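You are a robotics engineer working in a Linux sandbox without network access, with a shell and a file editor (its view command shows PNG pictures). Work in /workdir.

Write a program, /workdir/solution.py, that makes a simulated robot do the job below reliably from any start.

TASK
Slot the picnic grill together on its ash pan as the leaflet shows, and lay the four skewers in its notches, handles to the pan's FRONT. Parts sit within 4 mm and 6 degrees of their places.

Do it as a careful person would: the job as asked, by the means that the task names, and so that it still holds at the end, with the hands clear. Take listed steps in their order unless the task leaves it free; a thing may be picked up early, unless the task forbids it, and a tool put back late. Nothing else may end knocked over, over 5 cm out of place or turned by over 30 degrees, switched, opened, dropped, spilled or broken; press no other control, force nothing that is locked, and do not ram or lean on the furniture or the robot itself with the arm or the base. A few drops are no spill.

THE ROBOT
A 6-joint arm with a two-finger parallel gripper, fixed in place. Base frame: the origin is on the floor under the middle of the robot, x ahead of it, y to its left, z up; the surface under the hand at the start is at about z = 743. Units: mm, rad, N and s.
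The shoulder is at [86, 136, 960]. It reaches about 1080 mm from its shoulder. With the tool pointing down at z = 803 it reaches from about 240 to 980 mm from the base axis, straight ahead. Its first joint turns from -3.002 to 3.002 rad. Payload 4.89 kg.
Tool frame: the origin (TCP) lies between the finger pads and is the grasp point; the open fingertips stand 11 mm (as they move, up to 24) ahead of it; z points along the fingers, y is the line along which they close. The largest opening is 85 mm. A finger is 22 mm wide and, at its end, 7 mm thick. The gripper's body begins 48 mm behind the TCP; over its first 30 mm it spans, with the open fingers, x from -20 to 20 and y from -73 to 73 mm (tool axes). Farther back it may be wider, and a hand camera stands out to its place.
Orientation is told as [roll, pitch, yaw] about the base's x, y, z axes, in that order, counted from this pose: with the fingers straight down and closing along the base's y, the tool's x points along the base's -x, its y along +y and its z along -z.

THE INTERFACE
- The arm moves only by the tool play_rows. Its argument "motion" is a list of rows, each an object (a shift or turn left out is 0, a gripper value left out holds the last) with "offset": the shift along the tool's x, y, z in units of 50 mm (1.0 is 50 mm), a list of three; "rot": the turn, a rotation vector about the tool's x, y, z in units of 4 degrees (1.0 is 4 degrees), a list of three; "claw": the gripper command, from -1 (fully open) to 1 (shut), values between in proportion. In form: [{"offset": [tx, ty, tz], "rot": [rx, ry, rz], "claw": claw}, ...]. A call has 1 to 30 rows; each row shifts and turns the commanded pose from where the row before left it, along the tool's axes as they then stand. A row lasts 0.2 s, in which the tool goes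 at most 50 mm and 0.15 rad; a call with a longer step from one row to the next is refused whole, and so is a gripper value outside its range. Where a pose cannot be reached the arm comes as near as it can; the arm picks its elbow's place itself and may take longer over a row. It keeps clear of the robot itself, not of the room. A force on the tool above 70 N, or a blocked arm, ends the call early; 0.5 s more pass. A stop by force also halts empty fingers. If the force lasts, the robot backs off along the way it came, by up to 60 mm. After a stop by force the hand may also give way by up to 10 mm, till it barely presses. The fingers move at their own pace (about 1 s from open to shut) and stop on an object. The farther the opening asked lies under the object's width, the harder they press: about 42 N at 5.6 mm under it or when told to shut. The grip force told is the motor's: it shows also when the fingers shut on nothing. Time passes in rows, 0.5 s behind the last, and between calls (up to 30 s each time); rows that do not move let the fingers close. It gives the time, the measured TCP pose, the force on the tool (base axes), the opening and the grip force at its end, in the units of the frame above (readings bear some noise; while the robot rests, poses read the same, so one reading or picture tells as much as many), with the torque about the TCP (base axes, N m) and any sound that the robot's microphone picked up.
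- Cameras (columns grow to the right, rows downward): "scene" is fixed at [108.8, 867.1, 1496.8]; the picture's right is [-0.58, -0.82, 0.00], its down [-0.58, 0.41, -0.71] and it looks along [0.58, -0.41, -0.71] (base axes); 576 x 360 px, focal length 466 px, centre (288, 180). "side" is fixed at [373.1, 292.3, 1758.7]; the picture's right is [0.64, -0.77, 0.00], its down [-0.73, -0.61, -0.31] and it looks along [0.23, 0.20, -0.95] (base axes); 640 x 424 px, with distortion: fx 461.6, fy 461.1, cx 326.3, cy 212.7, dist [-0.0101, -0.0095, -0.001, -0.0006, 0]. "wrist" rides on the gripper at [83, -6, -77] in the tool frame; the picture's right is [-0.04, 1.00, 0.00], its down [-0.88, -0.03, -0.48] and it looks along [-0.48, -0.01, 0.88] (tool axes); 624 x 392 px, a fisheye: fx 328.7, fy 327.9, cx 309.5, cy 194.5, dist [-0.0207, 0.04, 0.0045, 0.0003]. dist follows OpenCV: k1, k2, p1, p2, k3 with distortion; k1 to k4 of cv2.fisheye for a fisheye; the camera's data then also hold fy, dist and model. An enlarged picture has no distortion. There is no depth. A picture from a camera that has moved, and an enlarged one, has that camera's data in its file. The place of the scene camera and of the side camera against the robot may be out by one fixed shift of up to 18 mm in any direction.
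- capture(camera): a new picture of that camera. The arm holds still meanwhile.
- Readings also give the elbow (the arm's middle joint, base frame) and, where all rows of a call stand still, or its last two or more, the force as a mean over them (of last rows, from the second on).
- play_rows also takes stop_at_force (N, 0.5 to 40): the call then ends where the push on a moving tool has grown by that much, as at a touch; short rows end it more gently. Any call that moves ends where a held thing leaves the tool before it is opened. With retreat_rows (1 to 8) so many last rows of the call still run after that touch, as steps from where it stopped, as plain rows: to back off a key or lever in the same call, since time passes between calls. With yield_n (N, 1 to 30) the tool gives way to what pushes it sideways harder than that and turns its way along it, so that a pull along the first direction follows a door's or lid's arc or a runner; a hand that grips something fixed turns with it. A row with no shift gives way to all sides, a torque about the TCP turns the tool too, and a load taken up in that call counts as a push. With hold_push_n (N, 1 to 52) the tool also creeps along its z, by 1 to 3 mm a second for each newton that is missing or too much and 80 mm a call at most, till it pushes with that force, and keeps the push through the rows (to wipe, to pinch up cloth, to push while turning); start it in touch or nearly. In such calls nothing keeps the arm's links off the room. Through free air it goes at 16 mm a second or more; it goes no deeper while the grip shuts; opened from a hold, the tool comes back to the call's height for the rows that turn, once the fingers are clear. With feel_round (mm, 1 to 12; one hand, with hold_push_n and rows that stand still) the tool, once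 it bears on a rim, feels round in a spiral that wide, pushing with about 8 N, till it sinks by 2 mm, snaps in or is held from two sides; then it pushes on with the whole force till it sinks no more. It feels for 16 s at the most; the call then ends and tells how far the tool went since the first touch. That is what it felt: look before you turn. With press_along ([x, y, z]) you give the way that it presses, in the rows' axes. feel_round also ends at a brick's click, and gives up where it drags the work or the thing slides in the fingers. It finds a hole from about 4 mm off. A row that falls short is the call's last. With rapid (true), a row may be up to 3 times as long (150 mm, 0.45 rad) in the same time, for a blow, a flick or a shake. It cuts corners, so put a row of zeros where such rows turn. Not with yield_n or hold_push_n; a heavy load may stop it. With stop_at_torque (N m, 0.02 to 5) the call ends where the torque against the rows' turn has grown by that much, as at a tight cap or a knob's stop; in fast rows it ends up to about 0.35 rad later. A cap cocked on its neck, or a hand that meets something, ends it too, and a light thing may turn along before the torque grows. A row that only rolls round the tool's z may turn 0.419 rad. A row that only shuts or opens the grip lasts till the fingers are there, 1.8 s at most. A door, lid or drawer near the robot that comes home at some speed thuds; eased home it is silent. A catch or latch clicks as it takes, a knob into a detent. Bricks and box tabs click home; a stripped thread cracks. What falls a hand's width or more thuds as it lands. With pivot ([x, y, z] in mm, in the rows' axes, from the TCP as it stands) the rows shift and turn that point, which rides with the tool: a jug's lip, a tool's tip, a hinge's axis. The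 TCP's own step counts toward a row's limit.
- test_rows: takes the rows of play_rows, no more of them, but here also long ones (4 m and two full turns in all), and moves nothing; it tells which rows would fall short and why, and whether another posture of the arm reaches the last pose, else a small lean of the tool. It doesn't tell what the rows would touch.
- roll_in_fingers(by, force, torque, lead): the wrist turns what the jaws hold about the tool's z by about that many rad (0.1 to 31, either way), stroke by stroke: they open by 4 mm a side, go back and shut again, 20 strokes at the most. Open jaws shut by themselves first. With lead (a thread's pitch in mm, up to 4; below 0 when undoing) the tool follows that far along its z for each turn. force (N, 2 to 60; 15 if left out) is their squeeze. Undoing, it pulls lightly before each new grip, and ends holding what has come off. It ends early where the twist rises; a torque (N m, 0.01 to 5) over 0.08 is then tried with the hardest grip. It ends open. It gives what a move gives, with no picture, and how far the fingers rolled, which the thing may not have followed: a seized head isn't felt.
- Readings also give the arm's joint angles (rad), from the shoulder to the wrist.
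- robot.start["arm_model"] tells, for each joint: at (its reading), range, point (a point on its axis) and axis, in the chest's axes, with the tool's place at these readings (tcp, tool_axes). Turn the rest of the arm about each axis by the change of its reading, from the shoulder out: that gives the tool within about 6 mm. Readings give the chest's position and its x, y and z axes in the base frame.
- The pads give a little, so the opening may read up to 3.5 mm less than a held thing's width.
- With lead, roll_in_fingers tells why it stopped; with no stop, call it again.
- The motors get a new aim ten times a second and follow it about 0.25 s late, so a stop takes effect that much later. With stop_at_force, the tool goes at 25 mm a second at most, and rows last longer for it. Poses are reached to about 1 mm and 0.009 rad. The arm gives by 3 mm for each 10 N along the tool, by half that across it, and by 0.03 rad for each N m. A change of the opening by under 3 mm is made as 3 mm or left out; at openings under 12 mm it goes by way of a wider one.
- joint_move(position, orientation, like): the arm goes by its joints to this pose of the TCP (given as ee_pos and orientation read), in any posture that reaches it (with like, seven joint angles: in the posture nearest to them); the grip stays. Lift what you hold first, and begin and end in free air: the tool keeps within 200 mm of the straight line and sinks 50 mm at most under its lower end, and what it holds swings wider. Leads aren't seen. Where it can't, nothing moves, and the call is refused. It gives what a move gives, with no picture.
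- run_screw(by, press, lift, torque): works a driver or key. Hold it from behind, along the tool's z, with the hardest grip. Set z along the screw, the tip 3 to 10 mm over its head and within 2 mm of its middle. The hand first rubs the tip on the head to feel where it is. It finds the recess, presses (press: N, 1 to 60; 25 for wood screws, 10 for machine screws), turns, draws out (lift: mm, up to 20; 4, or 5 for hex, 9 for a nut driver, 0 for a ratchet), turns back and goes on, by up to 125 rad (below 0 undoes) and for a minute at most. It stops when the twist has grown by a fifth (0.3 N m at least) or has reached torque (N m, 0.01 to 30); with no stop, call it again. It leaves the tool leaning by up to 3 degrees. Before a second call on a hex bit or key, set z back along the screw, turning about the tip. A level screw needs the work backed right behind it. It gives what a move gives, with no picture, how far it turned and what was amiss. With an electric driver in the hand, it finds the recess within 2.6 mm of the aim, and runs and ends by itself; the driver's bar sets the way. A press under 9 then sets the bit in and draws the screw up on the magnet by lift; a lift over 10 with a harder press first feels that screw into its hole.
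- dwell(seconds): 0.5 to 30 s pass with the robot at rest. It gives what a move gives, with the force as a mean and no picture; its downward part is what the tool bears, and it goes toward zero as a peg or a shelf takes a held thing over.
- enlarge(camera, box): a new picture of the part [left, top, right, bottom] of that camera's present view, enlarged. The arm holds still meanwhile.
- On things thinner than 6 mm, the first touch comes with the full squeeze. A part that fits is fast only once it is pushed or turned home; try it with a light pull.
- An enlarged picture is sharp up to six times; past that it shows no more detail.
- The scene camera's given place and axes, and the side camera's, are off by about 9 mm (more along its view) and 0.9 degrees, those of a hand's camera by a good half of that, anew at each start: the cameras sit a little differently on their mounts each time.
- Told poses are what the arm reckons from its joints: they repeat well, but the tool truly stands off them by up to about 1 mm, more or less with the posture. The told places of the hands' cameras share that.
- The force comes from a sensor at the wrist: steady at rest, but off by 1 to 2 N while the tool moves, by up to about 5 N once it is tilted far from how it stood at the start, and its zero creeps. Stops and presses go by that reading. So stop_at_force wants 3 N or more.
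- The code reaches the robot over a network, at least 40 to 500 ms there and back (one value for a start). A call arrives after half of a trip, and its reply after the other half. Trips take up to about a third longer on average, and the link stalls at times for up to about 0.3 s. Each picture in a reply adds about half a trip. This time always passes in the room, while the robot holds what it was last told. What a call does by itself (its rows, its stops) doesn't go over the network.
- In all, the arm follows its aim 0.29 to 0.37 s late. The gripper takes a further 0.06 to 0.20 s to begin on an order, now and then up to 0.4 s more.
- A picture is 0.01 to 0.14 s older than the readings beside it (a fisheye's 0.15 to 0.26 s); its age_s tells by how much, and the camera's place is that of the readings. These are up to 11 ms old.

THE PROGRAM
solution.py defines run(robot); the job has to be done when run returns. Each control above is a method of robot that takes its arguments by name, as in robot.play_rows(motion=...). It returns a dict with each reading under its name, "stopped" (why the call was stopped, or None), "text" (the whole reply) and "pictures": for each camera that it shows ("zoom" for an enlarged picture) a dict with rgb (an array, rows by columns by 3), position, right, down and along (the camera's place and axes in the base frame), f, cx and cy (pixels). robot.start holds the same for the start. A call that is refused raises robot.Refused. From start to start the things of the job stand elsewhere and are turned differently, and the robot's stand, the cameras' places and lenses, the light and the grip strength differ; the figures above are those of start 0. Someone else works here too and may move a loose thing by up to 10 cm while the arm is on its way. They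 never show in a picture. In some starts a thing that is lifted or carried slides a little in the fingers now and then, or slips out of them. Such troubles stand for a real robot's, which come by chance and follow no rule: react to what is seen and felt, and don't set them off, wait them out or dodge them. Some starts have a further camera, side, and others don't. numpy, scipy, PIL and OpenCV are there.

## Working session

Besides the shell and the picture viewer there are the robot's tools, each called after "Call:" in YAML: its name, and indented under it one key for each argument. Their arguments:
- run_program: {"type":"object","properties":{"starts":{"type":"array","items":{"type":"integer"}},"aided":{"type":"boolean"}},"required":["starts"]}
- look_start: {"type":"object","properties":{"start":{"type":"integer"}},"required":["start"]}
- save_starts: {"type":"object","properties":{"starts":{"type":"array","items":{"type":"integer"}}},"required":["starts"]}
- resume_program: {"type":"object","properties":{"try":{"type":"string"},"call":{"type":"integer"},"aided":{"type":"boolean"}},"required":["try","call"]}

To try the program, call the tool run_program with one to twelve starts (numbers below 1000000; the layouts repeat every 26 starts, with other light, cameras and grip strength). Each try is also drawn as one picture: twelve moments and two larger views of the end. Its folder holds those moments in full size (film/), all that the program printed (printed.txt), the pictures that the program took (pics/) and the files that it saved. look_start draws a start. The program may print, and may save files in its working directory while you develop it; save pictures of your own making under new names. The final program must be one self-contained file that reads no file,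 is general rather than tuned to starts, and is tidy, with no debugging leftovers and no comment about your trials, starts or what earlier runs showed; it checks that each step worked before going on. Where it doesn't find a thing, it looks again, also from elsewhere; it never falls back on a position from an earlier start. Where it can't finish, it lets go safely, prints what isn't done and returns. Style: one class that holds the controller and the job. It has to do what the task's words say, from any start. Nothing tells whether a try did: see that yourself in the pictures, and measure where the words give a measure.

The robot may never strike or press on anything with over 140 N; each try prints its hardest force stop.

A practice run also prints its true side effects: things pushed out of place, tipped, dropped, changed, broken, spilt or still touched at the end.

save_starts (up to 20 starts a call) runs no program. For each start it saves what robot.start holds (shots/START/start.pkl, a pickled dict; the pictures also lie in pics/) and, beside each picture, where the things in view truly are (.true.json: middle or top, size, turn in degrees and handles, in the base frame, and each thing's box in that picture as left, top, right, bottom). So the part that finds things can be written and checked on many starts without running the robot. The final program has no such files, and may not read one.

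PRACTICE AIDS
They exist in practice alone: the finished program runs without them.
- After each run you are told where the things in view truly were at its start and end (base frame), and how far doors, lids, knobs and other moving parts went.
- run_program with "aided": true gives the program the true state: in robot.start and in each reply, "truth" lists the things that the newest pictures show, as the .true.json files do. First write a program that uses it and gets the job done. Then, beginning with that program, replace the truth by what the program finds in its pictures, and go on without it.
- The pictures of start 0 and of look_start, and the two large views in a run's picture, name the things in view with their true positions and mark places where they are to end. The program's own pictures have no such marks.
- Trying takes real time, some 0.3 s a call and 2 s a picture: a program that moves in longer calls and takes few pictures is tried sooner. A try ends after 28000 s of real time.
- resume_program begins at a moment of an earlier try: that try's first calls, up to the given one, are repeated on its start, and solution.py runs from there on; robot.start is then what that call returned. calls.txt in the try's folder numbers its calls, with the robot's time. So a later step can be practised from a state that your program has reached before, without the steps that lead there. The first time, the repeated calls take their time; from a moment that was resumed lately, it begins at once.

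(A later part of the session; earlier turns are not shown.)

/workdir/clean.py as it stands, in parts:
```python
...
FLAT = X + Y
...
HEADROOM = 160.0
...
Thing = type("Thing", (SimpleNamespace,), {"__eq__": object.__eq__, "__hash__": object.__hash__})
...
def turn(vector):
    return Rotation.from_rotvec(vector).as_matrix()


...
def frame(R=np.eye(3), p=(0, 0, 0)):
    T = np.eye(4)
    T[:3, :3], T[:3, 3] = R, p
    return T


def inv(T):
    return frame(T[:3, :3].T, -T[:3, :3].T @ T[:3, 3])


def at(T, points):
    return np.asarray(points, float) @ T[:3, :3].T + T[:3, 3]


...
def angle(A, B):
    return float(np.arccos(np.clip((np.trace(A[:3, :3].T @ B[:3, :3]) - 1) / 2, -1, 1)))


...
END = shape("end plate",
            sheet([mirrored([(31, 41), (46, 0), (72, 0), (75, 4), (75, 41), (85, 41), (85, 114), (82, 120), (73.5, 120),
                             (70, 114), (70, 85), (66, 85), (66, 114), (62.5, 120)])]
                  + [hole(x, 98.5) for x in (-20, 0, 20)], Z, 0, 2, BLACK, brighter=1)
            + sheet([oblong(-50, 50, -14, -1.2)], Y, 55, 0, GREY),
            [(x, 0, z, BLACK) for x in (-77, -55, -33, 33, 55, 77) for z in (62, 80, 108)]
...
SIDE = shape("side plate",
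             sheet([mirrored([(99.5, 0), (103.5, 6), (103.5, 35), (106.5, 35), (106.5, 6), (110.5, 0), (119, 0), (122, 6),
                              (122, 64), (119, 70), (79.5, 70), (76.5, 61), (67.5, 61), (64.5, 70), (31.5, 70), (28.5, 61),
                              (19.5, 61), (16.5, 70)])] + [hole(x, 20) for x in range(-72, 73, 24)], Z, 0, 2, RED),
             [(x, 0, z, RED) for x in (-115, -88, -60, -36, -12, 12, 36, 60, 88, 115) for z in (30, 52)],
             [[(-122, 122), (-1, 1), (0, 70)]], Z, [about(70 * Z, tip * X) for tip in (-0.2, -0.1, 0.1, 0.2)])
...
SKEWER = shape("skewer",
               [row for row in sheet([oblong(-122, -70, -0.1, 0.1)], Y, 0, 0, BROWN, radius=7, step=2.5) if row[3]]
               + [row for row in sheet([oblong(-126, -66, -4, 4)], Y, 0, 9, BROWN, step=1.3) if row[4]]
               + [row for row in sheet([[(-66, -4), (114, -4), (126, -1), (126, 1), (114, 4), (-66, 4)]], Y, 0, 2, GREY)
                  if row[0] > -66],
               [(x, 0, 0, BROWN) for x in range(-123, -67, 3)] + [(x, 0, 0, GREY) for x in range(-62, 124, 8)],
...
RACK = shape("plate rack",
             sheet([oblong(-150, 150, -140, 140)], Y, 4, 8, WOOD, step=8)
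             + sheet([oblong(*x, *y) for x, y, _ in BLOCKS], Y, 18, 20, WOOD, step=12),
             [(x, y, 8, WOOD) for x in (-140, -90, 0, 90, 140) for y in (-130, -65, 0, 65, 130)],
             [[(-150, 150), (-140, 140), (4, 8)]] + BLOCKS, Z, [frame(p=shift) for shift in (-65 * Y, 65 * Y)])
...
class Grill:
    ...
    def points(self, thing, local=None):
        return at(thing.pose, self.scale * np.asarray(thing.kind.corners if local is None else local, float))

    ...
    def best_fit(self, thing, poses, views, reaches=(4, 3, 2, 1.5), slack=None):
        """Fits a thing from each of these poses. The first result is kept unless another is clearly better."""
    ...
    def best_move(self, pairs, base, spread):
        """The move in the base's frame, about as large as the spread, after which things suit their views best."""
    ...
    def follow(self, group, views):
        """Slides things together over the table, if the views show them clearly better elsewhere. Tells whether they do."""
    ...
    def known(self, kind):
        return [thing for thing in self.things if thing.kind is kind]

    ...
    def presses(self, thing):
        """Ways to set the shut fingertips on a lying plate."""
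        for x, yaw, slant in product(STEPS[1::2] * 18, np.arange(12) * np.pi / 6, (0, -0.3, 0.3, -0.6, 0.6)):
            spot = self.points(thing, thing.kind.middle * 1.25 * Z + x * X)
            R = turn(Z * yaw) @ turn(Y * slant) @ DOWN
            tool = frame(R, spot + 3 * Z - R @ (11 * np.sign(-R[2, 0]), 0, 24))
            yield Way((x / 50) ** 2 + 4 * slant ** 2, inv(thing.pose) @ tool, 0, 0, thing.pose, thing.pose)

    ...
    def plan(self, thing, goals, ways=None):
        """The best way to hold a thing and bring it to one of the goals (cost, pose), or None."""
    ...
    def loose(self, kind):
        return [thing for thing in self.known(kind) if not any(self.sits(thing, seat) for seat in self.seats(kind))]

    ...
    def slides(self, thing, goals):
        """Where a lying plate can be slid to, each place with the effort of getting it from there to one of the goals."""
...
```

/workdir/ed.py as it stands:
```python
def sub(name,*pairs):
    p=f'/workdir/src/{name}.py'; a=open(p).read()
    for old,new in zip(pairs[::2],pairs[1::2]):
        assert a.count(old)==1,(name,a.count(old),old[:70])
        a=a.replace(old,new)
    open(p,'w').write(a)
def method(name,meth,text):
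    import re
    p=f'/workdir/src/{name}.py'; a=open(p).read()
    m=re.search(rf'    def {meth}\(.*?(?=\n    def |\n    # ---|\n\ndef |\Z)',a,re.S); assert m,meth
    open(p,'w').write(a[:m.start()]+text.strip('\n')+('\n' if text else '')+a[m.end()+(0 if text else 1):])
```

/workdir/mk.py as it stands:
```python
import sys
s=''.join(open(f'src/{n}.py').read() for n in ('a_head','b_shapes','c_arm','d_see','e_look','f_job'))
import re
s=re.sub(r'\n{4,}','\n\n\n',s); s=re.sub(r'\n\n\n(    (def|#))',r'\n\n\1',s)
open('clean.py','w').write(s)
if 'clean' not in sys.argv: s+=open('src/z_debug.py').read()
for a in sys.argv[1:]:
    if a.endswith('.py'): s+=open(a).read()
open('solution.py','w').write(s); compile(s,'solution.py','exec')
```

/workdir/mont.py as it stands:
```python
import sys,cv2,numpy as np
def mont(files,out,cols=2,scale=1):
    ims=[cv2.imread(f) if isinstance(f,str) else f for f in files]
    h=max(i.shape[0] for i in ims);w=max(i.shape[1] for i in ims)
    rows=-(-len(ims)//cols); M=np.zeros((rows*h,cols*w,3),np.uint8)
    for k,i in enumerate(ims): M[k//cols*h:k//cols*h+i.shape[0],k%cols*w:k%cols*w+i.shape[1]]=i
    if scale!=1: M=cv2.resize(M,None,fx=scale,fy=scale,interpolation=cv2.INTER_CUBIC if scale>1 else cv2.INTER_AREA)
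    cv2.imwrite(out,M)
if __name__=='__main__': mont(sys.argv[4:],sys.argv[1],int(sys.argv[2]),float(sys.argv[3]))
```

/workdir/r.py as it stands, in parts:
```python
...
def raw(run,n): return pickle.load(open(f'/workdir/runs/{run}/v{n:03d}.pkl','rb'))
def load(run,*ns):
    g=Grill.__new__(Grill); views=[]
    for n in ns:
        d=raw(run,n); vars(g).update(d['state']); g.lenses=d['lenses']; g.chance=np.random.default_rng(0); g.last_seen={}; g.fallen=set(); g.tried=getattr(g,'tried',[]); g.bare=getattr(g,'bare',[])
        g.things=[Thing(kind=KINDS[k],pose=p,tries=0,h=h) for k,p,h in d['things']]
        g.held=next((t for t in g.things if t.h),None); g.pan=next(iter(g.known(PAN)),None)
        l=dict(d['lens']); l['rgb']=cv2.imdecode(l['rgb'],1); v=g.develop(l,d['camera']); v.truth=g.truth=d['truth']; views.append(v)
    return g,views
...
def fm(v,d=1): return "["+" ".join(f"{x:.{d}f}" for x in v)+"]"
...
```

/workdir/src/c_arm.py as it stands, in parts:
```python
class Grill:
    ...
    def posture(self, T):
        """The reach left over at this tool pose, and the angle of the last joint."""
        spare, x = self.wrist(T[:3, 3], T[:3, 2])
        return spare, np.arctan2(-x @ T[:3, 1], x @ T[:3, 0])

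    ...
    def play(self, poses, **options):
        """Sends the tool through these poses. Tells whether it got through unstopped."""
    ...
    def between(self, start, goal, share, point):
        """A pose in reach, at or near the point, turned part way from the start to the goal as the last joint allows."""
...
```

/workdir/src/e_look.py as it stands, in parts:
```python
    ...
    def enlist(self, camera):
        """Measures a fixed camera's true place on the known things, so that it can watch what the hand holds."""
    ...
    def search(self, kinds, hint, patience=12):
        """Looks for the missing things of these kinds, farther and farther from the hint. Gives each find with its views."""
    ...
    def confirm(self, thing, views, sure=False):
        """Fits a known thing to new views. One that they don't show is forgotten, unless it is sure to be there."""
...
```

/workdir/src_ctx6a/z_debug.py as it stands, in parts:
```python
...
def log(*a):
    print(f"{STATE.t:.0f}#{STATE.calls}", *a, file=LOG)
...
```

```bash
cd /workdir && python3 - <<'E'
import ed
ed.sub('b_shapes','RACK: 0.3,','RACK: 0.25,')
ed.method('c_arm','travel','''
    def travel(self, goal, extra=0):
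        """Moves up, across above all the things, and down to the goal; only an empty hand crosses without feeling its way.

        A load that sags in the fingers and touches something on the way across is carried higher.
        """
        start = self.aim = self.tool
        a, b, bulk = start[:3, 3], goal[:3, 3], self.bulk()
        lowest = min((bulk @ self.between(start, goal, t, a + t * (b - a))[2, :3]).min() for t in np.linspace(0, 1, 9))
        up, over = (np.r_[p[:2], max(p[2], self.table + HEADROOM + extra - lowest)] for p in (a, b))
        swing = abs(self.posture(goal)[1] - self.posture(start)[1]) + np.arccos(np.clip(start[:3, 2] @ goal[:3, 2], -1, 1))
        for p, q, u, v in ((a, up, 0, 0), (up, over, 0, 1), (over, b, 1, 1)):
            n = int(max(np.linalg.norm(q - p) / 5, (v - u) * swing / 0.04, v - u))
            path = [self.between(start, goal, u + t * (v - u), p + t * (q - p)) for t in np.linspace(0, 1, n + 1)[1:]]
            if u == v or self.held:
                if not self.play(path + path[-1:] * 2 * v, stop_at_force=10 if u == v else 6):
                    return u != v and bool(self.held) and extra < 200 and self.travel(goal, extra + 80)
                continue
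            poses = [self.aim]
            for pose, following in zip(path, path[1:]):
                if np.linalg.norm((following - poses[-1])[:3, 3]) > 45 or angle(following, poses[-1]) > 0.14:
                    poses.append(pose)
            if not self.play(poses[1:] + path[-1:] * 4):
                return False
        return True
''')
ed.sub('e_look','''                     for swing, drop in product((0, -0.12, 0.12, -0.3, 0.3, -0.55, 0.55), (0, 9, 18))]''',
'''                     for swing, drop in SLIDES[thing.kind is SKEWER]]''')
E
grep -n "SLIDES" -B6 -A8 src/e_look.py; sed -n 1,14p runs/024_start219/log.txt | cut -c1-150; grep -v -E "strain|effort" runs/024_start219/log.txt | sed -n 15,45p | cut -c1-170
```

```text
274-                return
275-            views = [self.shoot(self.points(thing), camera)]
276-            if thing.kind in (GRATE, SKEWER):
277-                views.append(self.shoot(self.points(thing)))
278-            expected = self.points(thing)
279-            poses = [self.tool @ frame(turn(Y * swing), -drop * self.tool[2, :3] * (X + Z)) @ inv(self.grip)
280:                     for swing, drop in SLIDES[thing.kind is SKEWER]]
281-            if self.best_fit(thing, poses, views, (8, 5, 3, 2), [0.003, 0.15, 0.003, 10, 0.3, 10]) > 0.35:
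282-                if np.linalg.norm(self.points(thing) - expected, axis=1).max() > 2.5:
283-                    slide = inv(self.tool) @ thing.pose @ self.grip
284-                    self.grip = self.grip @ inv(frame(turn(twist(slide) * Y), slide[:3, 3] * (X + Z)))
285-                return
10#6 find v3 grate gra s0.81 t1/0 e[0.6 -13.3 -16.8] y-0.4 
37#19 find v7 grate gra s0.94 t0/0 e[0.6 -2.7 -12.4] y0.0 
37#19 find v7 grate gra s0.89 t0/0 e[-4.5 -0.7 -8.1] y0.1 
37#19 find v7 grate gra s0.94 t0/0 e[-0.9 6.8 -6.7] y-0.0 
37#19 find v7 grate gra s0.91 t0/0 e[2.6 -3.9 -7.2] y0.1 
37#19 calibrate True scale 0.967 table 733.6 gra s0.96 t0/0 e[1.6 0.3 -0.6] y-0.4[(0.963, 734.0)] 
37#19 find v7 ash pan ash s0.42 t0/0 e[1.9 0.7 -0.3] y-0.9 
53#26 find v10 ash pan ash s0.68 t0/0 e[0.8 1.0 -0.6] y-0.5 
53#26 find v10 side plate sid s0.58 t1/0 e[3.7 1.9 -2.0] y-1.0 
70#32 find v13 side plate sid s0.71 t0/0 e[0.1 0.8 -1.5] y-0.8; sid s0.66 t0/0 e[0.5 1.1 -1.4] y-0.8 
70#32 find v13 end plate end s0.68 t3/3 e[1.2 1.1 -0.6] y-0.6; end s0.65 t2/1 e[0.6 0.9 -1.4] y-0.7 
92#38 find v16 skewer ske s0.85 t0/0 e[1.5 0.2 -1.2] y-0.2; ske s0.85 t0/0 e[1.2 -0.3 -1.1] y-0.2; ske s0.83 t0/0 e[1.9 0.1 -1.0] y-0.2; ske s0.78 t0/
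106#40 find_bare 2 
113#43 find_front v18 [1.00 -0.01 0.00] [683.8 265.0 734.0] 
118#48 enlist v21 scene True [13.9 15.4 5.3] [1.1 -0.1 0.4] 
118#51 enlist v24 side True [7.3 12.9 5.3] [-0.1 0.1 0.3] 
132#55 confirm v26 True end s0.80 t3/3 e[0.9 0.7 -0.2] y-0.4  
149#63 take end plate True cost 1.5 G[0 0 109] z[-0.18 0.00 -0.98] lean 0.06 to 0.00 goal 0.00 open 22 spare 47 off[0.1 -0.6 0.2] w2.0 g26.0 F[0.8 0.9 0.6] 
176#72 check_grip v28 end s0.67 t0/0 e[2.6 0.9 -1.7] y-0.3 G[0.3 0.0 108.7] z[-0.18 0.00 -0.98] 
183#75 put True left[-0.0 0.1 -0.9] F[0.2 0.2 -2.3] held True 
197#83 confirm v30 True ash s0.62 t0/0 e[0.7 0.6 0.3] y-0.7  
197#83 confirm v30 True end s0.72 t0/0 e[1.4 0.1 -0.2] y-0.3 seat[0.5 -0.2 0.1] a0.5 
207#87 confirm v32 True end s0.75 t2/1 e[0.6 0.8 0.2] y-0.7  
229#96 take end plate True cost 0.2 G[0 0 88] z[0.18 0.00 -0.98] lean 0.03 to 0.00 goal -0.00 open 22 spare 67 off[-0.4 0.5 -0.2] w2.0 g24.5 F[0.4 -0.2 0.7] 
250#102 !! ['heard: thud', 'stopped in row 25: the held thing left the tool; the commanded pose is now the measured one'] [682.4, 162.7, 993.1]
250#102 travel STOP [-1 -1 97] F[0.6 -0.2 -0.1] 
250#102 put False left[-1.1 -0.7 167.4] F[0.6 -0.2 -0.1] held False 
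262#109 confirm v34 True ash s0.57 t0/0 e[1.5 0.6 0.3] y0.1  
262#109 confirm v34 True end s0.57 t0/0 e[2.5 -0.1 -0.3] y-0.7 seat[0.4 -0.2 0.0] a0.4 
273#115 find v37 end plate end s0.55 t100/101 e[2.0 0.3 -1.0] y-0.3 
292#121 confirm v40 True sid s0.70 t0/0 e[0.7 1.0 -0.9] y-0.7  
292#121 confirm v40 True sid s0.68 t0/0 e[1.2 1.6 -1.2] y-0.7  
292#121 find v40 plate rack  
305#125 confirm v42 True end s0.68 t100/101 e[0.5 1.1 -0.5] y-0.3  
305#125 plan NONE 1 end s0.68 t100/101 e[0.5 1.1 -0.5] y-0.3 
305#125 plan NONE 2 end s0.68 t100/101 e[0.5 1.1 -0.5] y-0.3 
321#129 confirm v44 True ash s0.61 t0/0 e[1.4 0.4 0.3] y0.1  
321#129 confirm v44 True end s0.52 t0/0 e[2.4 -0.2 -0.4] y-0.6 seat[0.5 -0.2 -0.0] a0.4 
332#135 confirm v47 True sid s0.68 t0/0 e[0.7 1.0 -0.7] y-0.7  
332#135 confirm v47 True sid s0.69 t0/0 e[1.1 1.5 -0.9] y-0.7  
332#135 find v47 plate rack  
345#139 confirm v49 True end s0.72 t100/101 e[0.7 1.3 -0.3] y-0.3  
345#139 plan NONE 1 end s0.72 t100/101 e[0.7 1.3 -0.3] y-0.3 
345#139 plan NONE 2 end s0.72 t100/101 e[0.7 1.3 -0.3] y-0.3 
361#143 confirm v51 True ash s0.62 t0/0 e[1.3 0.5 0.3] y0.1  
```

```bash
cd /workdir && python3 - <<'E'
import ed
ed.sub('c_arm',"+ np.arccos(np.clip(start[:3, 2] @ goal[:3, 2], -1, 1))","+ 2.5 * np.linalg.norm((goal - start)[:3, 2])")
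ed.sub('e_look','''in SLIDES[thing.kind is SKEWER]]''','''in product((0, -0.12, 0.12, -0.3, 0.3, -0.55, 0.55), (0, 9, 18))]''')
E
python3 mk.py
cat > t24.py <<'E'
# offline test of check_grip: the believed grip is put wrong, the picture stays
from r import *
import re,os,collections,multiprocessing as mp
def cases():
    out=[]
    for d in sorted(glob.glob('runs/02[024]_*')):
        L=[(int(m.group(1)),m.group(2)) for l in open(d+'/log.txt') if (m:=re.search(r'check_grip v(\d+) (end|sid|gra|ske)',l))]
        out+=[(d[5:],*n) for n in L]
    return out
SL=[0.003, 0.15, 0.003, 10, 0.3, 10]
def old(g,th,v):
    poses=[g.tool@frame(turn(Y*swing),-drop*g.tool[2,:3]*(X+Z))@inv(g.grip) for swing,drop in product((0,-0.12,0.12,-0.3,0.3,-0.55,0.55),(0,9,18))]
    return g.best_fit(th,poses,v,(8,5,3,2),SL)
def new(g,th,v):
    m=g.best_move([(th,x) for x in v],g.tool,[0,0.5,0,10,0,14])
    return g.best_fit(th,[th.pose,g.tool@m@inv(g.grip)],v,(4,3,2),SL)
def one(c):
    run,n,k=c; g,v=load(run,*([n-1,n] if k in('gra','ske') else [n])); th=g.held; r=np.random.default_rng(n+int(run[9:]))
    G0=g.grip; s=old(g,th,v); true=g.points(th); G1=inv(th.pose)@g.tool; out=[]
    a=r.choice([r.normal(0,0.15),r.uniform(0.2,1.1) if k=='ske' else r.normal(0,0.2)]); d=r.uniform(0,12 if k=='ske' else 30)
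    if k=='ske' and (g.tool@frame(turn(Y*a))@inv(G1))[2,0]<th.pose[2,0]: a=-a
    G2=G1@inv(frame(turn(Y*a),d*g.tool[2,:3]*(X+Z)))
    for G in (G0,G2):
        for f in (old,new):
            g.grip=G; th.pose=g.tool@inv(G); s=f(g,th,v); e=np.linalg.norm(g.points(th)-true,axis=1).max()
            out.append('weak' if s<=0.35 else 'ok' if e<3 else 'BAD')
    return run,n,k,tuple(out),round(a,2),round(d)
if __name__=='__main__':
    cv2.setNumThreads(1); R=mp.Pool(2).map(one,cases(),1)
    for k,c in sorted(collections.Counter((r[2],r[3]) for r in R).items()): print(k,c)
    print([r[:2] for r in R if r[3][1]!='ok' or r[3][0]!='ok'])
E
time python3 t24.py
```

```text
('end', ('ok', 'ok', 'ok', 'ok')) 48
('gra', ('ok', 'ok', 'BAD', 'ok')) 4
('gra', ('ok', 'ok', 'ok', 'ok')) 17
('sid', ('ok', 'ok', 'ok', 'ok')) 46
('ske', ('ok', 'BAD', 'BAD', 'ok')) 1
('ske', ('ok', 'ok', 'BAD', 'BAD')) 1
('ske', ('ok', 'ok', 'BAD', 'ok')) 3
('ske', ('ok', 'ok', 'BAD', 'weak')) 1
('ske', ('ok', 'ok', 'ok', 'BAD')) 3
('ske', ('ok', 'ok', 'ok', 'ok')) 50
('ske', ('ok', 'ok', 'ok', 'weak')) 7
('ske', ('ok', 'ok', 'weak', 'BAD')) 2
('ske', ('ok', 'ok', 'weak', 'ok')) 11
('ske', ('ok', 'ok', 'weak', 'weak')) 1
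('ske', ('ok', 'weak', 'BAD', 'BAD')) 1
('ske', ('ok', 'weak', 'weak', 'weak')) 1
[('020_start4', 81), ('024_start218', 88), ('024_start223', 152)]
real	3m6.926s
user	6m3.986s
sys	0m1.488s
```

```bash
cd /workdir && python3 - <<'E'
import ed
ed.sub('e_look','''            poses = [self.tool @ frame(turn(Y * swing), -drop * self.tool[2, :3] * (X + Z)) @ inv(self.grip)
                     for swing, drop in product((0, -0.12, 0.12, -0.3, 0.3, -0.55, 0.55), (0, 9, 18))]
''','''            slides = [frame(turn(Y * swing), -drop * self.tool[2, :3] * (X + Z))
                      for swing, drop in product((0, -0.12, 0.12, -0.3, 0.3, -0.55, 0.55), (0, 9))]
            slides.append(self.best_move([*product([thing], views)], self.tool, [0, 0.5, 0, 10, 0, 14]))
            poses = [self.tool @ slide @ inv(self.grip) for slide in slides]
''')
E
python3 mk.py
cat > t25.py <<'E'
# offline test of enlist
from r import *
import re,os,collections,multiprocessing as mp
def cases():
    return [(d[5:],int(m.group(1)),m.group(2),m.group(3)) for d in sorted(glob.glob('runs/02[0124]_*')+glob.glob('runs/01[789]_*')) for l in open(d+'/log.txt') if (m:=re.search(r'enlist v(\d+) (\w+) (\w+)',l))]
def one(c):
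    run,n,cam,was=c; E=raw(run,n+1)['state']['camera_error'][cam]; g,v=load(run,n-2,n-1,n); it=iter(v); g.shoot=lambda *a: next(it); g.watchers=[]
    g.enlist(cam); P=np.vstack([g.points(t)+150*Z for t in g.things]); T=v[0].told
    q=lambda E: (lambda p:p[:,:2]/p[:,2:]*1100)(at(inv(T@E),P))
    return run,cam,was,cam in g.watchers,round(float(np.linalg.norm(q(E)-q(g.camera_error[cam]),axis=1).max()),1)
if __name__=='__main__':
    cv2.setNumThreads(1); R=mp.Pool(2).map(one,cases(),1)
    print(collections.Counter((r[1],r[2],r[3],r[4]<1.5) for r in R)); print([r for r in R if r[4]>=1.5])
E
time python3 t25.py
```

```text
Counter({('scene', 'True', True, True): 56, ('side', 'True', True, True): 53})
[]
real	1m7.341s
user	2m9.479s
sys	0m1.647s
```

```bash
cd /workdir && cat t19.py t20.py; python3 - <<'E'
from r import *
run='024_start219'
g,_=load(run,21); plates=[p.pose for p in g.known(END)+g.known(SIDE)]
g,v=load(run,38,39,40)
R=Thing(kind=RACK,pose=frame(turn(Z*np.arctan2(plates[0][1,0],plates[0][0,0])),np.mean(plates,0)[:3,3]*FLAT+g.table*Z)); g.things.append(R); g.follow([R],v); g.confirm(R,v)
g,v=load(run,43); g.things.append(R); th,=g.loose(END); print(th.pose.round(2), g.pan.pose.round(2))
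goals=g.goals(th); print([round(c,1) for c,_ in goals]); p=g.plan(th,goals); print(p and p.cost)
sl=g.slides(th,goals); print([(round(c,1),fm((q-th.pose)[:3,3],0)) for c,q in sl]); p=g.plan(th,sl,g.presses(th)); print(p and p.cost)
E
```

```text
from r import *
def show(run,n,kind):
    g,v=load(run,n)
    for th in g.loose(kind):
        t=time.time(); p=g.plan(th,g.goals(th)); print(run,n,terr(g,th),len(g.known(RACK)),'%.1fs'%(time.time()-t),p and ("%.1f"%p.cost,fm(p.grip[:3,3],0),fm(p.grip[:3,2],2),"%.2f"%lean(th.pose),"%.2f"%lean(p.pose),round(p.opening),fm((p.pose@p.grip)[:3,2],2),'goal',"%.2f"%lean(p.goal),fm(p.goal[:3,3],0)))
        k=0
        while p and p.goal[2,2]<0.9 and k<3:
            th.pose=p.goal; k+=1; t=time.time(); p=g.plan(th,g.goals(th)); print('    then','%.1fs'%(time.time()-t),p and ("%.1f"%p.cost,fm(p.grip[:3,3],0),fm(p.grip[:3,2],2),"%.2f"%lean(p.pose),round(p.opening),fm((p.pose@p.grip)[:3,2],2),'goal',"%.2f"%lean(p.goal),fm(p.goal[:3,3],0)))
if __name__=='__main__':
  show('018_start22',52,END); show('018_start4',66,SIDE); show('018_start4',80,SIDE); show('018_start0',26,END); show('018_start1',26,END); show('018_start14',26,END)
from t19 import *
def sl(run,n,kind):
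    g,v=load(run,n); th=g.loose(kind)[0]; t=time.time(); G=g.goals(th); p=g.plan(th,G); S=g.slides(th,G); s=g.plan(th,S,g.presses(th))
    print(run,p and round(p.cost,1),len(g.known(RACK)),[(int(c),fm((q-th.pose)[:2,3],0)) for c,q in S],s and (round(s.cost,1),fm((s.goal-th.pose)[:2,3],0)),round(time.time()-t))
if __name__=='__main__':
  sl('019_start21',77,SIDE); sl('019_start7',128,SIDE); sl('019_start14',56,END); show('019_start18',81,END); sl('019_start1',134,SIDE)
[[-3.0000e-02  1.8000e-01  9.8000e-01  7.4466e+02]
 [ 1.0000e+00 -2.0000e-02  3.0000e-02  3.5405e+02]
 [ 2.0000e-02  9.8000e-01 -1.7000e-01  7.5679e+02]
 [ 0.0000e+00  0.0000e+00  0.0000e+00  1.0000e+00]] [[ 1.0000e+00  2.0000e-02  0.0000e+00  6.8353e+02]
 [-2.0000e-02  1.0000e+00 -0.0000e+00  2.6460e+02]
 [-0.0000e+00  0.0000e+00  1.0000e+00  7.3398e+02]
 [ 0.0000e+00  0.0000e+00  0.0000e+00  1.0000e+00]]
[0.0, np.float64(7.6), np.float64(7.8), np.float64(7.9), np.float64(8.1), np.float64(8.3), np.float64(8.4), 16.7]
14.998540998495596
[(np.float64(12.9), '[-1 24 0]'), (np.float64(29.6), '[-13 20 0]'), (99.4, '[-21 11 0]'), (np.float64(17.9), '[-20 -13 0]'), (np.float64(10.4), '[13 -20 0]'), (np.float64(11.0), '[37 -60 0]'), (np.float64(12.1), '[70 -114 0]'), (np.float64(10.4), '[21 -11 0]'), (np.float64(11.0), '[62 -33 0]'), (np.float64(14.3), '[118 -63 0]'), (np.float64(10.6), '[24 1 0]'), (np.float64(11.2), '[70 2 0]'), (np.float64(31.4), '[134 4 0]'), (np.float64(13.4), '[20 13 0]'), (np.float64(11.2), '[60 37 0]'), (101.2, '[114 70 0]'), (np.float64(15.1), '[11 21 0]')]
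11.068970402138314
```

Call:
run_program:
  starts: [219,223,224,225,226,227,228,229]
  aided: true

```text
start 219: the program ran to its end; ended at 862 s after 342 calls; force stops 0; side effects: none; picture: runs/025_start219/film.png
truly, at the start (base frame, mm): steel ash pan middle [683.0, 264.0, 751.0], turned -90.0 degrees; black end plate middle [685.0, 657.0, 800.0], turned -178.0 degrees; red side plate middle [689.0, 539.0, 776.0], turned 174.0 degrees; black end plate middle [696.0, 599.0, 800.0], turned -6.0 degrees; red side plate middle [682.0, 477.0, 776.0], turned 174.0 degrees; fire grate middle [693.0, -122.0, 757.0], turned 179.0 degrees; flat skewer middle [674.0, 57.0, 758.0], turned -90.0 degrees; flat skewer middle [695.0, 25.0, 758.0], turned -91.0 degrees; flat skewer middle [695.0, -7.0, 758.0], turned -91.0 degrees; flat skewer middle [694.0, -40.0, 758.0], turned -91.0 degrees
truly, at the end (base frame, mm): steel ash pan middle [682.0, 264.0, 751.0], turned -90.0 degrees; black end plate middle [683.0, 359.0, 796.0], turned 0.0 degrees; red side plate middle [617.0, 265.0, 820.0], turned -91.0 degrees; black end plate middle [681.0, 169.0, 796.0], turned 180.0 degrees; red side plate middle [748.0, 264.0, 820.0], turned 90.0 degrees; fire grate middle [682.0, 263.0, 805.0], turned 90.0 degrees; flat skewer middle [659.0, 196.0, 846.0], turned -90.0 degrees; flat skewer middle [660.0, 242.0, 846.0], turned -90.0 degrees; flat skewer middle [661.0, 334.0, 846.0], turned -90.0 degrees; flat skewer middle [660.0, 287.0, 846.0], turned -91.0 degrees; picnic grill leaflet middle [959.0, 301.0, 867.0], turned -90.0 degrees; plate rack middle [693.0, 573.0, 750.0], turned -96.0 degrees
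The grill is built and the four skewers lie in its notches.

start 223: the program ran to its end; ended at 1047 s after 380 calls; force stops 0; side effects: none; picture: runs/025_start223/film.png
truly, at the start (base frame, mm): steel ash pan middle [697.0, 257.0, 764.0], turned -96.0 degrees; black end plate middle [676.0, 686.0, 817.0], turned -7.0 degrees; red side plate middle [658.0, 553.0, 791.0], turned 173.0 degrees; black end plate middle [667.0, 618.0, 817.0], turned -7.0 degrees; red side plate middle [650.0, 485.0, 791.0], turned 173.0 degrees; fire grate middle [649.0, -134.0, 770.0], turned 178.0 degrees; flat skewer middle [643.0, 65.0, 770.0], turned -101.0 degrees; flat skewer middle [654.0, 25.0, 770.0], turned -92.0 degrees; flat skewer middle [637.0, -9.0, 770.0], turned -96.0 degrees; flat skewer middle [652.0, -45.0, 770.0], turned -92.0 degrees; skewer board middle [651.0, -62.0, 757.0], turned -92.0 degrees
truly, at the end (base frame, mm): steel ash pan middle [697.0, 257.0, 764.0], turned -96.0 degrees; black end plate middle [708.0, 360.0, 812.0], turned -6.0 degrees; red side plate middle [626.0, 264.0, 839.0], turned 84.0 degrees; black end plate middle [687.0, 154.0, 812.0], turned 174.0 degrees; red side plate middle [768.0, 250.0, 839.0], turned 84.0 degrees; fire grate middle [696.0, 256.0, 823.0], turned -96.0 degrees; flat skewer middle [677.0, 284.0, 867.0], turned -96.0 degrees; flat skewer middle [671.0, 233.0, 867.0], turned -96.0 degrees; flat skewer middle [667.0, 184.0, 867.0], turned -96.0 degrees; flat skewer middle [682.0, 334.0, 867.0], turned -96.0 degrees; picnic grill leaflet middle [998.0, 228.0, 877.0], turned -96.0 degrees; plate rack middle [663.0, 589.0, 762.0], turned -97.0 degrees
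The grill is built and the four skewers lie in its notches.

start 224: the program ran to its end; ended at 954 s after 365 calls; force stops 0; side effects: none; picture: runs/025_start224/film.png
truly, at the start (base frame, mm): steel ash pan middle [669.0, 235.0, 759.0], turned -85.0 degrees; black end plate middle [671.0, 638.0, 811.0], turned 2.0 degrees; red side plate middle [688.0, 508.0, 786.0], turned 160.0 degrees; black end plate middle [672.0, 575.0, 811.0], turned -178.0 degrees; red side plate middle [677.0, 440.0, 786.0], turned -178.0 degrees; fire grate middle [629.0, -176.0, 764.0], turned -176.0 degrees; flat skewer middle [615.0, 21.0, 764.0], turned -86.0 degrees; flat skewer middle [607.0, -7.0, 764.0], turned -85.0 degrees; flat skewer middle [635.0, -41.0, 764.0], turned -83.0 degrees; flat skewer middle [623.0, -86.0, 764.0], turned -86.0 degrees; plate rack middle [674.0, 543.0, 757.0], turned -88.0 degrees
truly, at the end (base frame, mm): steel ash pan middle [669.0, 235.0, 759.0], turned -85.0 degrees; black end plate middle [660.0, 336.0, 806.0], turned 5.0 degrees; red side plate middle [599.0, 229.0, 832.0], turned -85.0 degrees; black end plate middle [678.0, 134.0, 806.0], turned -175.0 degrees; red side plate middle [738.0, 241.0, 832.0], turned -85.0 degrees; fire grate middle [668.0, 235.0, 816.0], turned 95.0 degrees; flat skewer middle [649.0, 208.0, 860.0], turned -85.0 degrees; flat skewer middle [651.0, 159.0, 860.0], turned -85.0 degrees; flat skewer middle [640.0, 307.0, 860.0], turned -85.0 degrees; flat skewer middle [643.0, 257.0, 860.0], turned -85.0 degrees; plate rack middle [674.0, 543.0, 757.0], turned -88.0 degrees; picnic grill leaflet middle [973.0, 208.0, 873.0], turned -100.0 degrees
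truly, parts that move: brown carton left bottom flap turns from 90 (shut) to 0 (open) degrees: 0 at the start, 0 to 0 on the way, 0 at the end; brown carton front bottom flap turns from 90 (shut) to 0 (open) degrees: 0 at the start, 0 to 0 on the way, 0 at the end; brown carton back bottom flap turns from 90 (shut) to 0 (open) degrees: 0 at the start, 0 to 0 on the way, 0 at the end
The grill is built and the four skewers lie in its notches.

start 225: the program ran to its end; ended at 946 s after 380 calls; force stops 0; side effects: none; picture: runs/025_start225/film.png
truly, at the start (base frame, mm): steel ash pan middle [579.0, 332.0, 756.0], turned -79.0 degrees; black end plate middle [537.0, 760.0, 810.0], turned 5.0 degrees; red side plate middle [568.0, 602.0, 784.0], turned -180.0 degrees; black end plate middle [544.0, 690.0, 810.0], turned 5.0 degrees; red side plate middle [557.0, 554.0, 784.0], turned -175.0 degrees; fire grate middle [664.0, -52.0, 762.0], turned -167.0 degrees; flat skewer middle [623.0, 132.0, 761.0], turned -77.0 degrees; flat skewer middle [631.0, 99.0, 761.0], turned -77.0 degrees; flat skewer middle [667.0, 81.0, 761.0], turned 105.0 degrees; flat skewer middle [641.0, 45.0, 761.0], turned -74.0 degrees
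truly, at the end (base frame, mm): steel ash pan middle [579.0, 332.0, 756.0], turned -79.0 degrees; black end plate middle [560.0, 436.0, 805.0], turned 11.0 degrees; red side plate middle [507.0, 319.0, 832.0], turned 101.0 degrees; black end plate middle [599.0, 227.0, 805.0], turned -169.0 degrees; red side plate middle [652.0, 345.0, 832.0], turned -80.0 degrees; fire grate middle [580.0, 331.0, 816.0], turned 101.0 degrees; flat skewer middle [543.0, 403.0, 861.0], turned -80.0 degrees; flat skewer middle [561.0, 301.0, 861.0], turned -79.0 degrees; flat skewer middle [571.0, 250.0, 861.0], turned -79.0 degrees; flat skewer middle [551.0, 352.0, 861.0], turned -80.0 degrees; picnic grill leaflet middle [927.0, 371.0, 869.0], turned -91.0 degrees; plate rack middle [547.0, 661.0, 754.0], turned -85.0 degrees
The grill is built and the four skewers lie in its notches.

start 226: the program ran to its end; ended at 1113 s after 396 calls; force stops 0; side effects: none; picture: runs/025_start226/film.png
truly, at the start (base frame, mm): steel ash pan middle [536.0, 358.0, 759.0], turned -82.0 degrees; black end plate middle [559.0, 780.0, 811.0], turned 7.0 degrees; red side plate middle [574.0, 650.0, 786.0], turned -173.0 degrees; black end plate middle [566.0, 714.0, 811.0], turned 7.0 degrees; red side plate middle [582.0, 584.0, 786.0], turned -173.0 degrees; fire grate middle [568.0, -7.0, 764.0], turned 179.0 degrees; flat skewer middle [577.0, 196.0, 763.0], turned -104.0 degrees; flat skewer middle [572.0, 148.0, 763.0], turned -91.0 degrees; flat skewer middle [577.0, 112.0, 763.0], turned -91.0 degrees; flat skewer middle [570.0, 80.0, 763.0], turned -91.0 degrees; skewer board middle [570.0, 64.0, 751.0], turned -91.0 degrees
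truly, at the end (base frame, mm): steel ash pan middle [536.0, 358.0, 759.0], turned -82.0 degrees; black end plate middle [522.0, 458.0, 806.0], turned 8.0 degrees; red side plate middle [467.0, 348.0, 832.0], turned 98.0 degrees; black end plate middle [550.0, 258.0, 806.0], turned -172.0 degrees; red side plate middle [606.0, 367.0, 832.0], turned 98.0 degrees; fire grate middle [537.0, 357.0, 816.0], turned -82.0 degrees; flat skewer middle [503.0, 427.0, 860.0], turned -82.0 degrees; flat skewer middle [509.0, 379.0, 860.0], turned -82.0 degrees; flat skewer middle [518.0, 330.0, 860.0], turned -82.0 degrees; flat skewer middle [524.0, 281.0, 860.0], turned -82.0 degrees; plate rack middle [570.0, 686.0, 758.0], turned -83.0 degrees; picnic grill leaflet middle [889.0, 424.0, 873.0], turned -97.0 degrees; skewer board middle [570.0, 64.0, 751.0], turned -91.0 degrees
The grill is built and the four skewers lie in its notches.

start 227: the program ran to its end; ended at 925 s after 342 calls; force stops 0; side effects: none; picture: runs/025_start227/film.png
truly, at the start (base frame, mm): steel ash pan middle [551.0, 200.0, 767.0], turned -92.0 degrees; black end plate middle [545.0, 599.0, 817.0], turned 0.0 degrees; red side plate middle [546.0, 473.0, 792.0], turned -179.0 degrees; black end plate middle [545.0, 535.0, 817.0], turned 0.0 degrees; red side plate middle [546.0, 408.0, 792.0], turned -165.0 degrees; fire grate middle [555.0, -183.0, 773.0], turned -177.0 degrees; flat skewer middle [622.0, 25.0, 776.0], turned 101.0 degrees; flat skewer middle [546.0, -21.0, 774.0], turned -87.0 degrees; flat skewer middle [537.0, -52.0, 774.0], turned -86.0 degrees; flat skewer middle [550.0, -93.0, 774.0], turned -87.0 degrees; skewer board middle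 [551.0, -110.0, 761.0], turned -87.0 degrees; picnic grill leaflet middle [914.0, 162.0, 881.0], turned -89.0 degrees
truly, at the end (base frame, mm): steel ash pan middle [551.0, 200.0, 767.0], turned -92.0 degrees; black end plate middle [555.0, 297.0, 812.0], turned -2.0 degrees; red side plate middle [484.0, 202.0, 837.0], turned -92.0 degrees; black end plate middle [547.0, 102.0, 812.0], turned 178.0 degrees; red side plate middle [619.0, 197.0, 837.0], turned 87.0 degrees; fire grate middle [552.0, 200.0, 822.0], turned -92.0 degrees; flat skewer middle [529.0, 224.0, 864.0], turned -92.0 degrees; flat skewer middle [526.0, 129.0, 864.0], turned -92.0 degrees; flat skewer middle [529.0, 176.0, 864.0], turned -92.0 degrees; flat skewer middle [531.0, 272.0, 864.0], turned -92.0 degrees; plate rack middle [545.0, 508.0, 765.0], turned -90.0 degrees; picnic grill leaflet middle [914.0, 162.0, 881.0], turned -89.0 degrees; skewer board middle [551.0, -110.0, 761.0], turned -87.0 degrees
The grill is built and the four skewers lie in its notches.

start 228: the program ran to its end; ended at 1069 s after 397 calls; force stops 0; side effects: none; picture: runs/025_start228/film.png
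truly, at the start (base frame, mm): steel ash pan middle [622.0, 384.0, 750.0], turned -80.0 degrees; black end plate middle [555.0, 768.0, 801.0], turned 8.0 degrees; red side plate middle [566.0, 659.0, 776.0], turned -167.0 degrees; black end plate middle [564.0, 707.0, 801.0], turned -172.0 degrees; red side plate middle [576.0, 597.0, 776.0], turned -167.0 degrees; fire grate middle [629.0, -8.0, 755.0], turned -174.0 degrees; flat skewer middle [607.0, 191.0, 754.0], turned -84.0 degrees; flat skewer middle [611.0, 155.0, 754.0], turned -84.0 degrees; flat skewer middle [615.0, 119.0, 754.0], turned -84.0 degrees; flat skewer middle [619.0, 83.0, 754.0], turned -84.0 degrees; skewer board middle [620.0, 66.0, 742.0], turned -84.0 degrees
truly, at the end (base frame, mm): steel ash pan middle [622.0, 384.0, 750.0], turned -80.0 degrees; black end plate middle [605.0, 482.0, 796.0], turned 10.0 degrees; red side plate middle [555.0, 373.0, 821.0], turned -80.0 degrees; black end plate middle [639.0, 287.0, 796.0], turned -170.0 degrees; red side plate middle [689.0, 396.0, 821.0], turned 100.0 degrees; fire grate middle [622.0, 384.0, 806.0], turned 100.0 degrees; flat skewer middle [588.0, 452.0, 849.0], turned -80.0 degrees; flat skewer middle [597.0, 404.0, 849.0], turned -80.0 degrees; flat skewer middle [605.0, 357.0, 849.0], turned -80.0 degrees; flat skewer middle [613.0, 310.0, 849.0], turned -80.0 degrees; picnic grill leaflet middle [923.0, 354.0, 864.0], turned -96.0 degrees; plate rack middle [568.0, 676.0, 748.0], turned -82.0 degrees
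The grill is built and the four skewers lie in its notches.

start 229: the program ran to its end; ended at 970 s after 383 calls; force stops 0; side effects: none; picture: runs/025_start229/film.png
truly, at the start (base frame, mm): steel ash pan middle [746.0, 179.0, 752.0], turned -93.0 degrees; black end plate middle [791.0, 573.0, 804.0], turned -1.0 degrees; red side plate middle [799.0, 447.0, 779.0], turned 15.0 degrees; black end plate middle [801.0, 508.0, 803.0], turned -178.0 degrees; red side plate middle [772.0, 395.0, 779.0], turned 179.0 degrees; fire grate middle [712.0, -210.0, 758.0], turned 178.0 degrees; flat skewer middle [725.0, 0.0, 757.0], turned -91.0 degrees; flat skewer middle [717.0, -31.0, 757.0], turned -87.0 degrees; flat skewer middle [703.0, -80.0, 757.0], turned -93.0 degrees; flat skewer middle [723.0, -109.0, 757.0], turned -91.0 degrees
truly, at the end (base frame, mm): steel ash pan middle [745.0, 179.0, 752.0], turned -93.0 degrees; black end plate middle [751.0, 278.0, 799.0], turned -3.0 degrees; red side plate middle [814.0, 175.0, 824.0], turned 87.0 degrees; black end plate middle [740.0, 80.0, 799.0], turned 177.0 degrees; red side plate middle [677.0, 182.0, 824.0], turned 87.0 degrees; fire grate middle [746.0, 177.0, 809.0], turned -93.0 degrees; flat skewer middle [723.0, 202.0, 854.0], turned -95.0 degrees; flat skewer middle [728.0, 252.0, 851.0], turned -93.0 degrees; flat skewer middle [719.0, 108.0, 851.0], turned 87.0 degrees; flat skewer middle [722.0, 156.0, 851.0], turned -93.0 degrees; plate rack middle [790.0, 480.0, 751.0], turned -91.0 degrees; picnic grill leaflet middle [1108.0, 174.0, 867.0], turned -115.0 degrees; skewer board middle [722.0, -126.0, 745.0], turned -91.0 degrees
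truly, parts that move: brown carton back bottom flap turns from 90 (shut) to 0 (open) degrees: 0 at the start, 0 to 0 on the way, 0 at the end
The grill is built and the four skewers lie in its notches.
```

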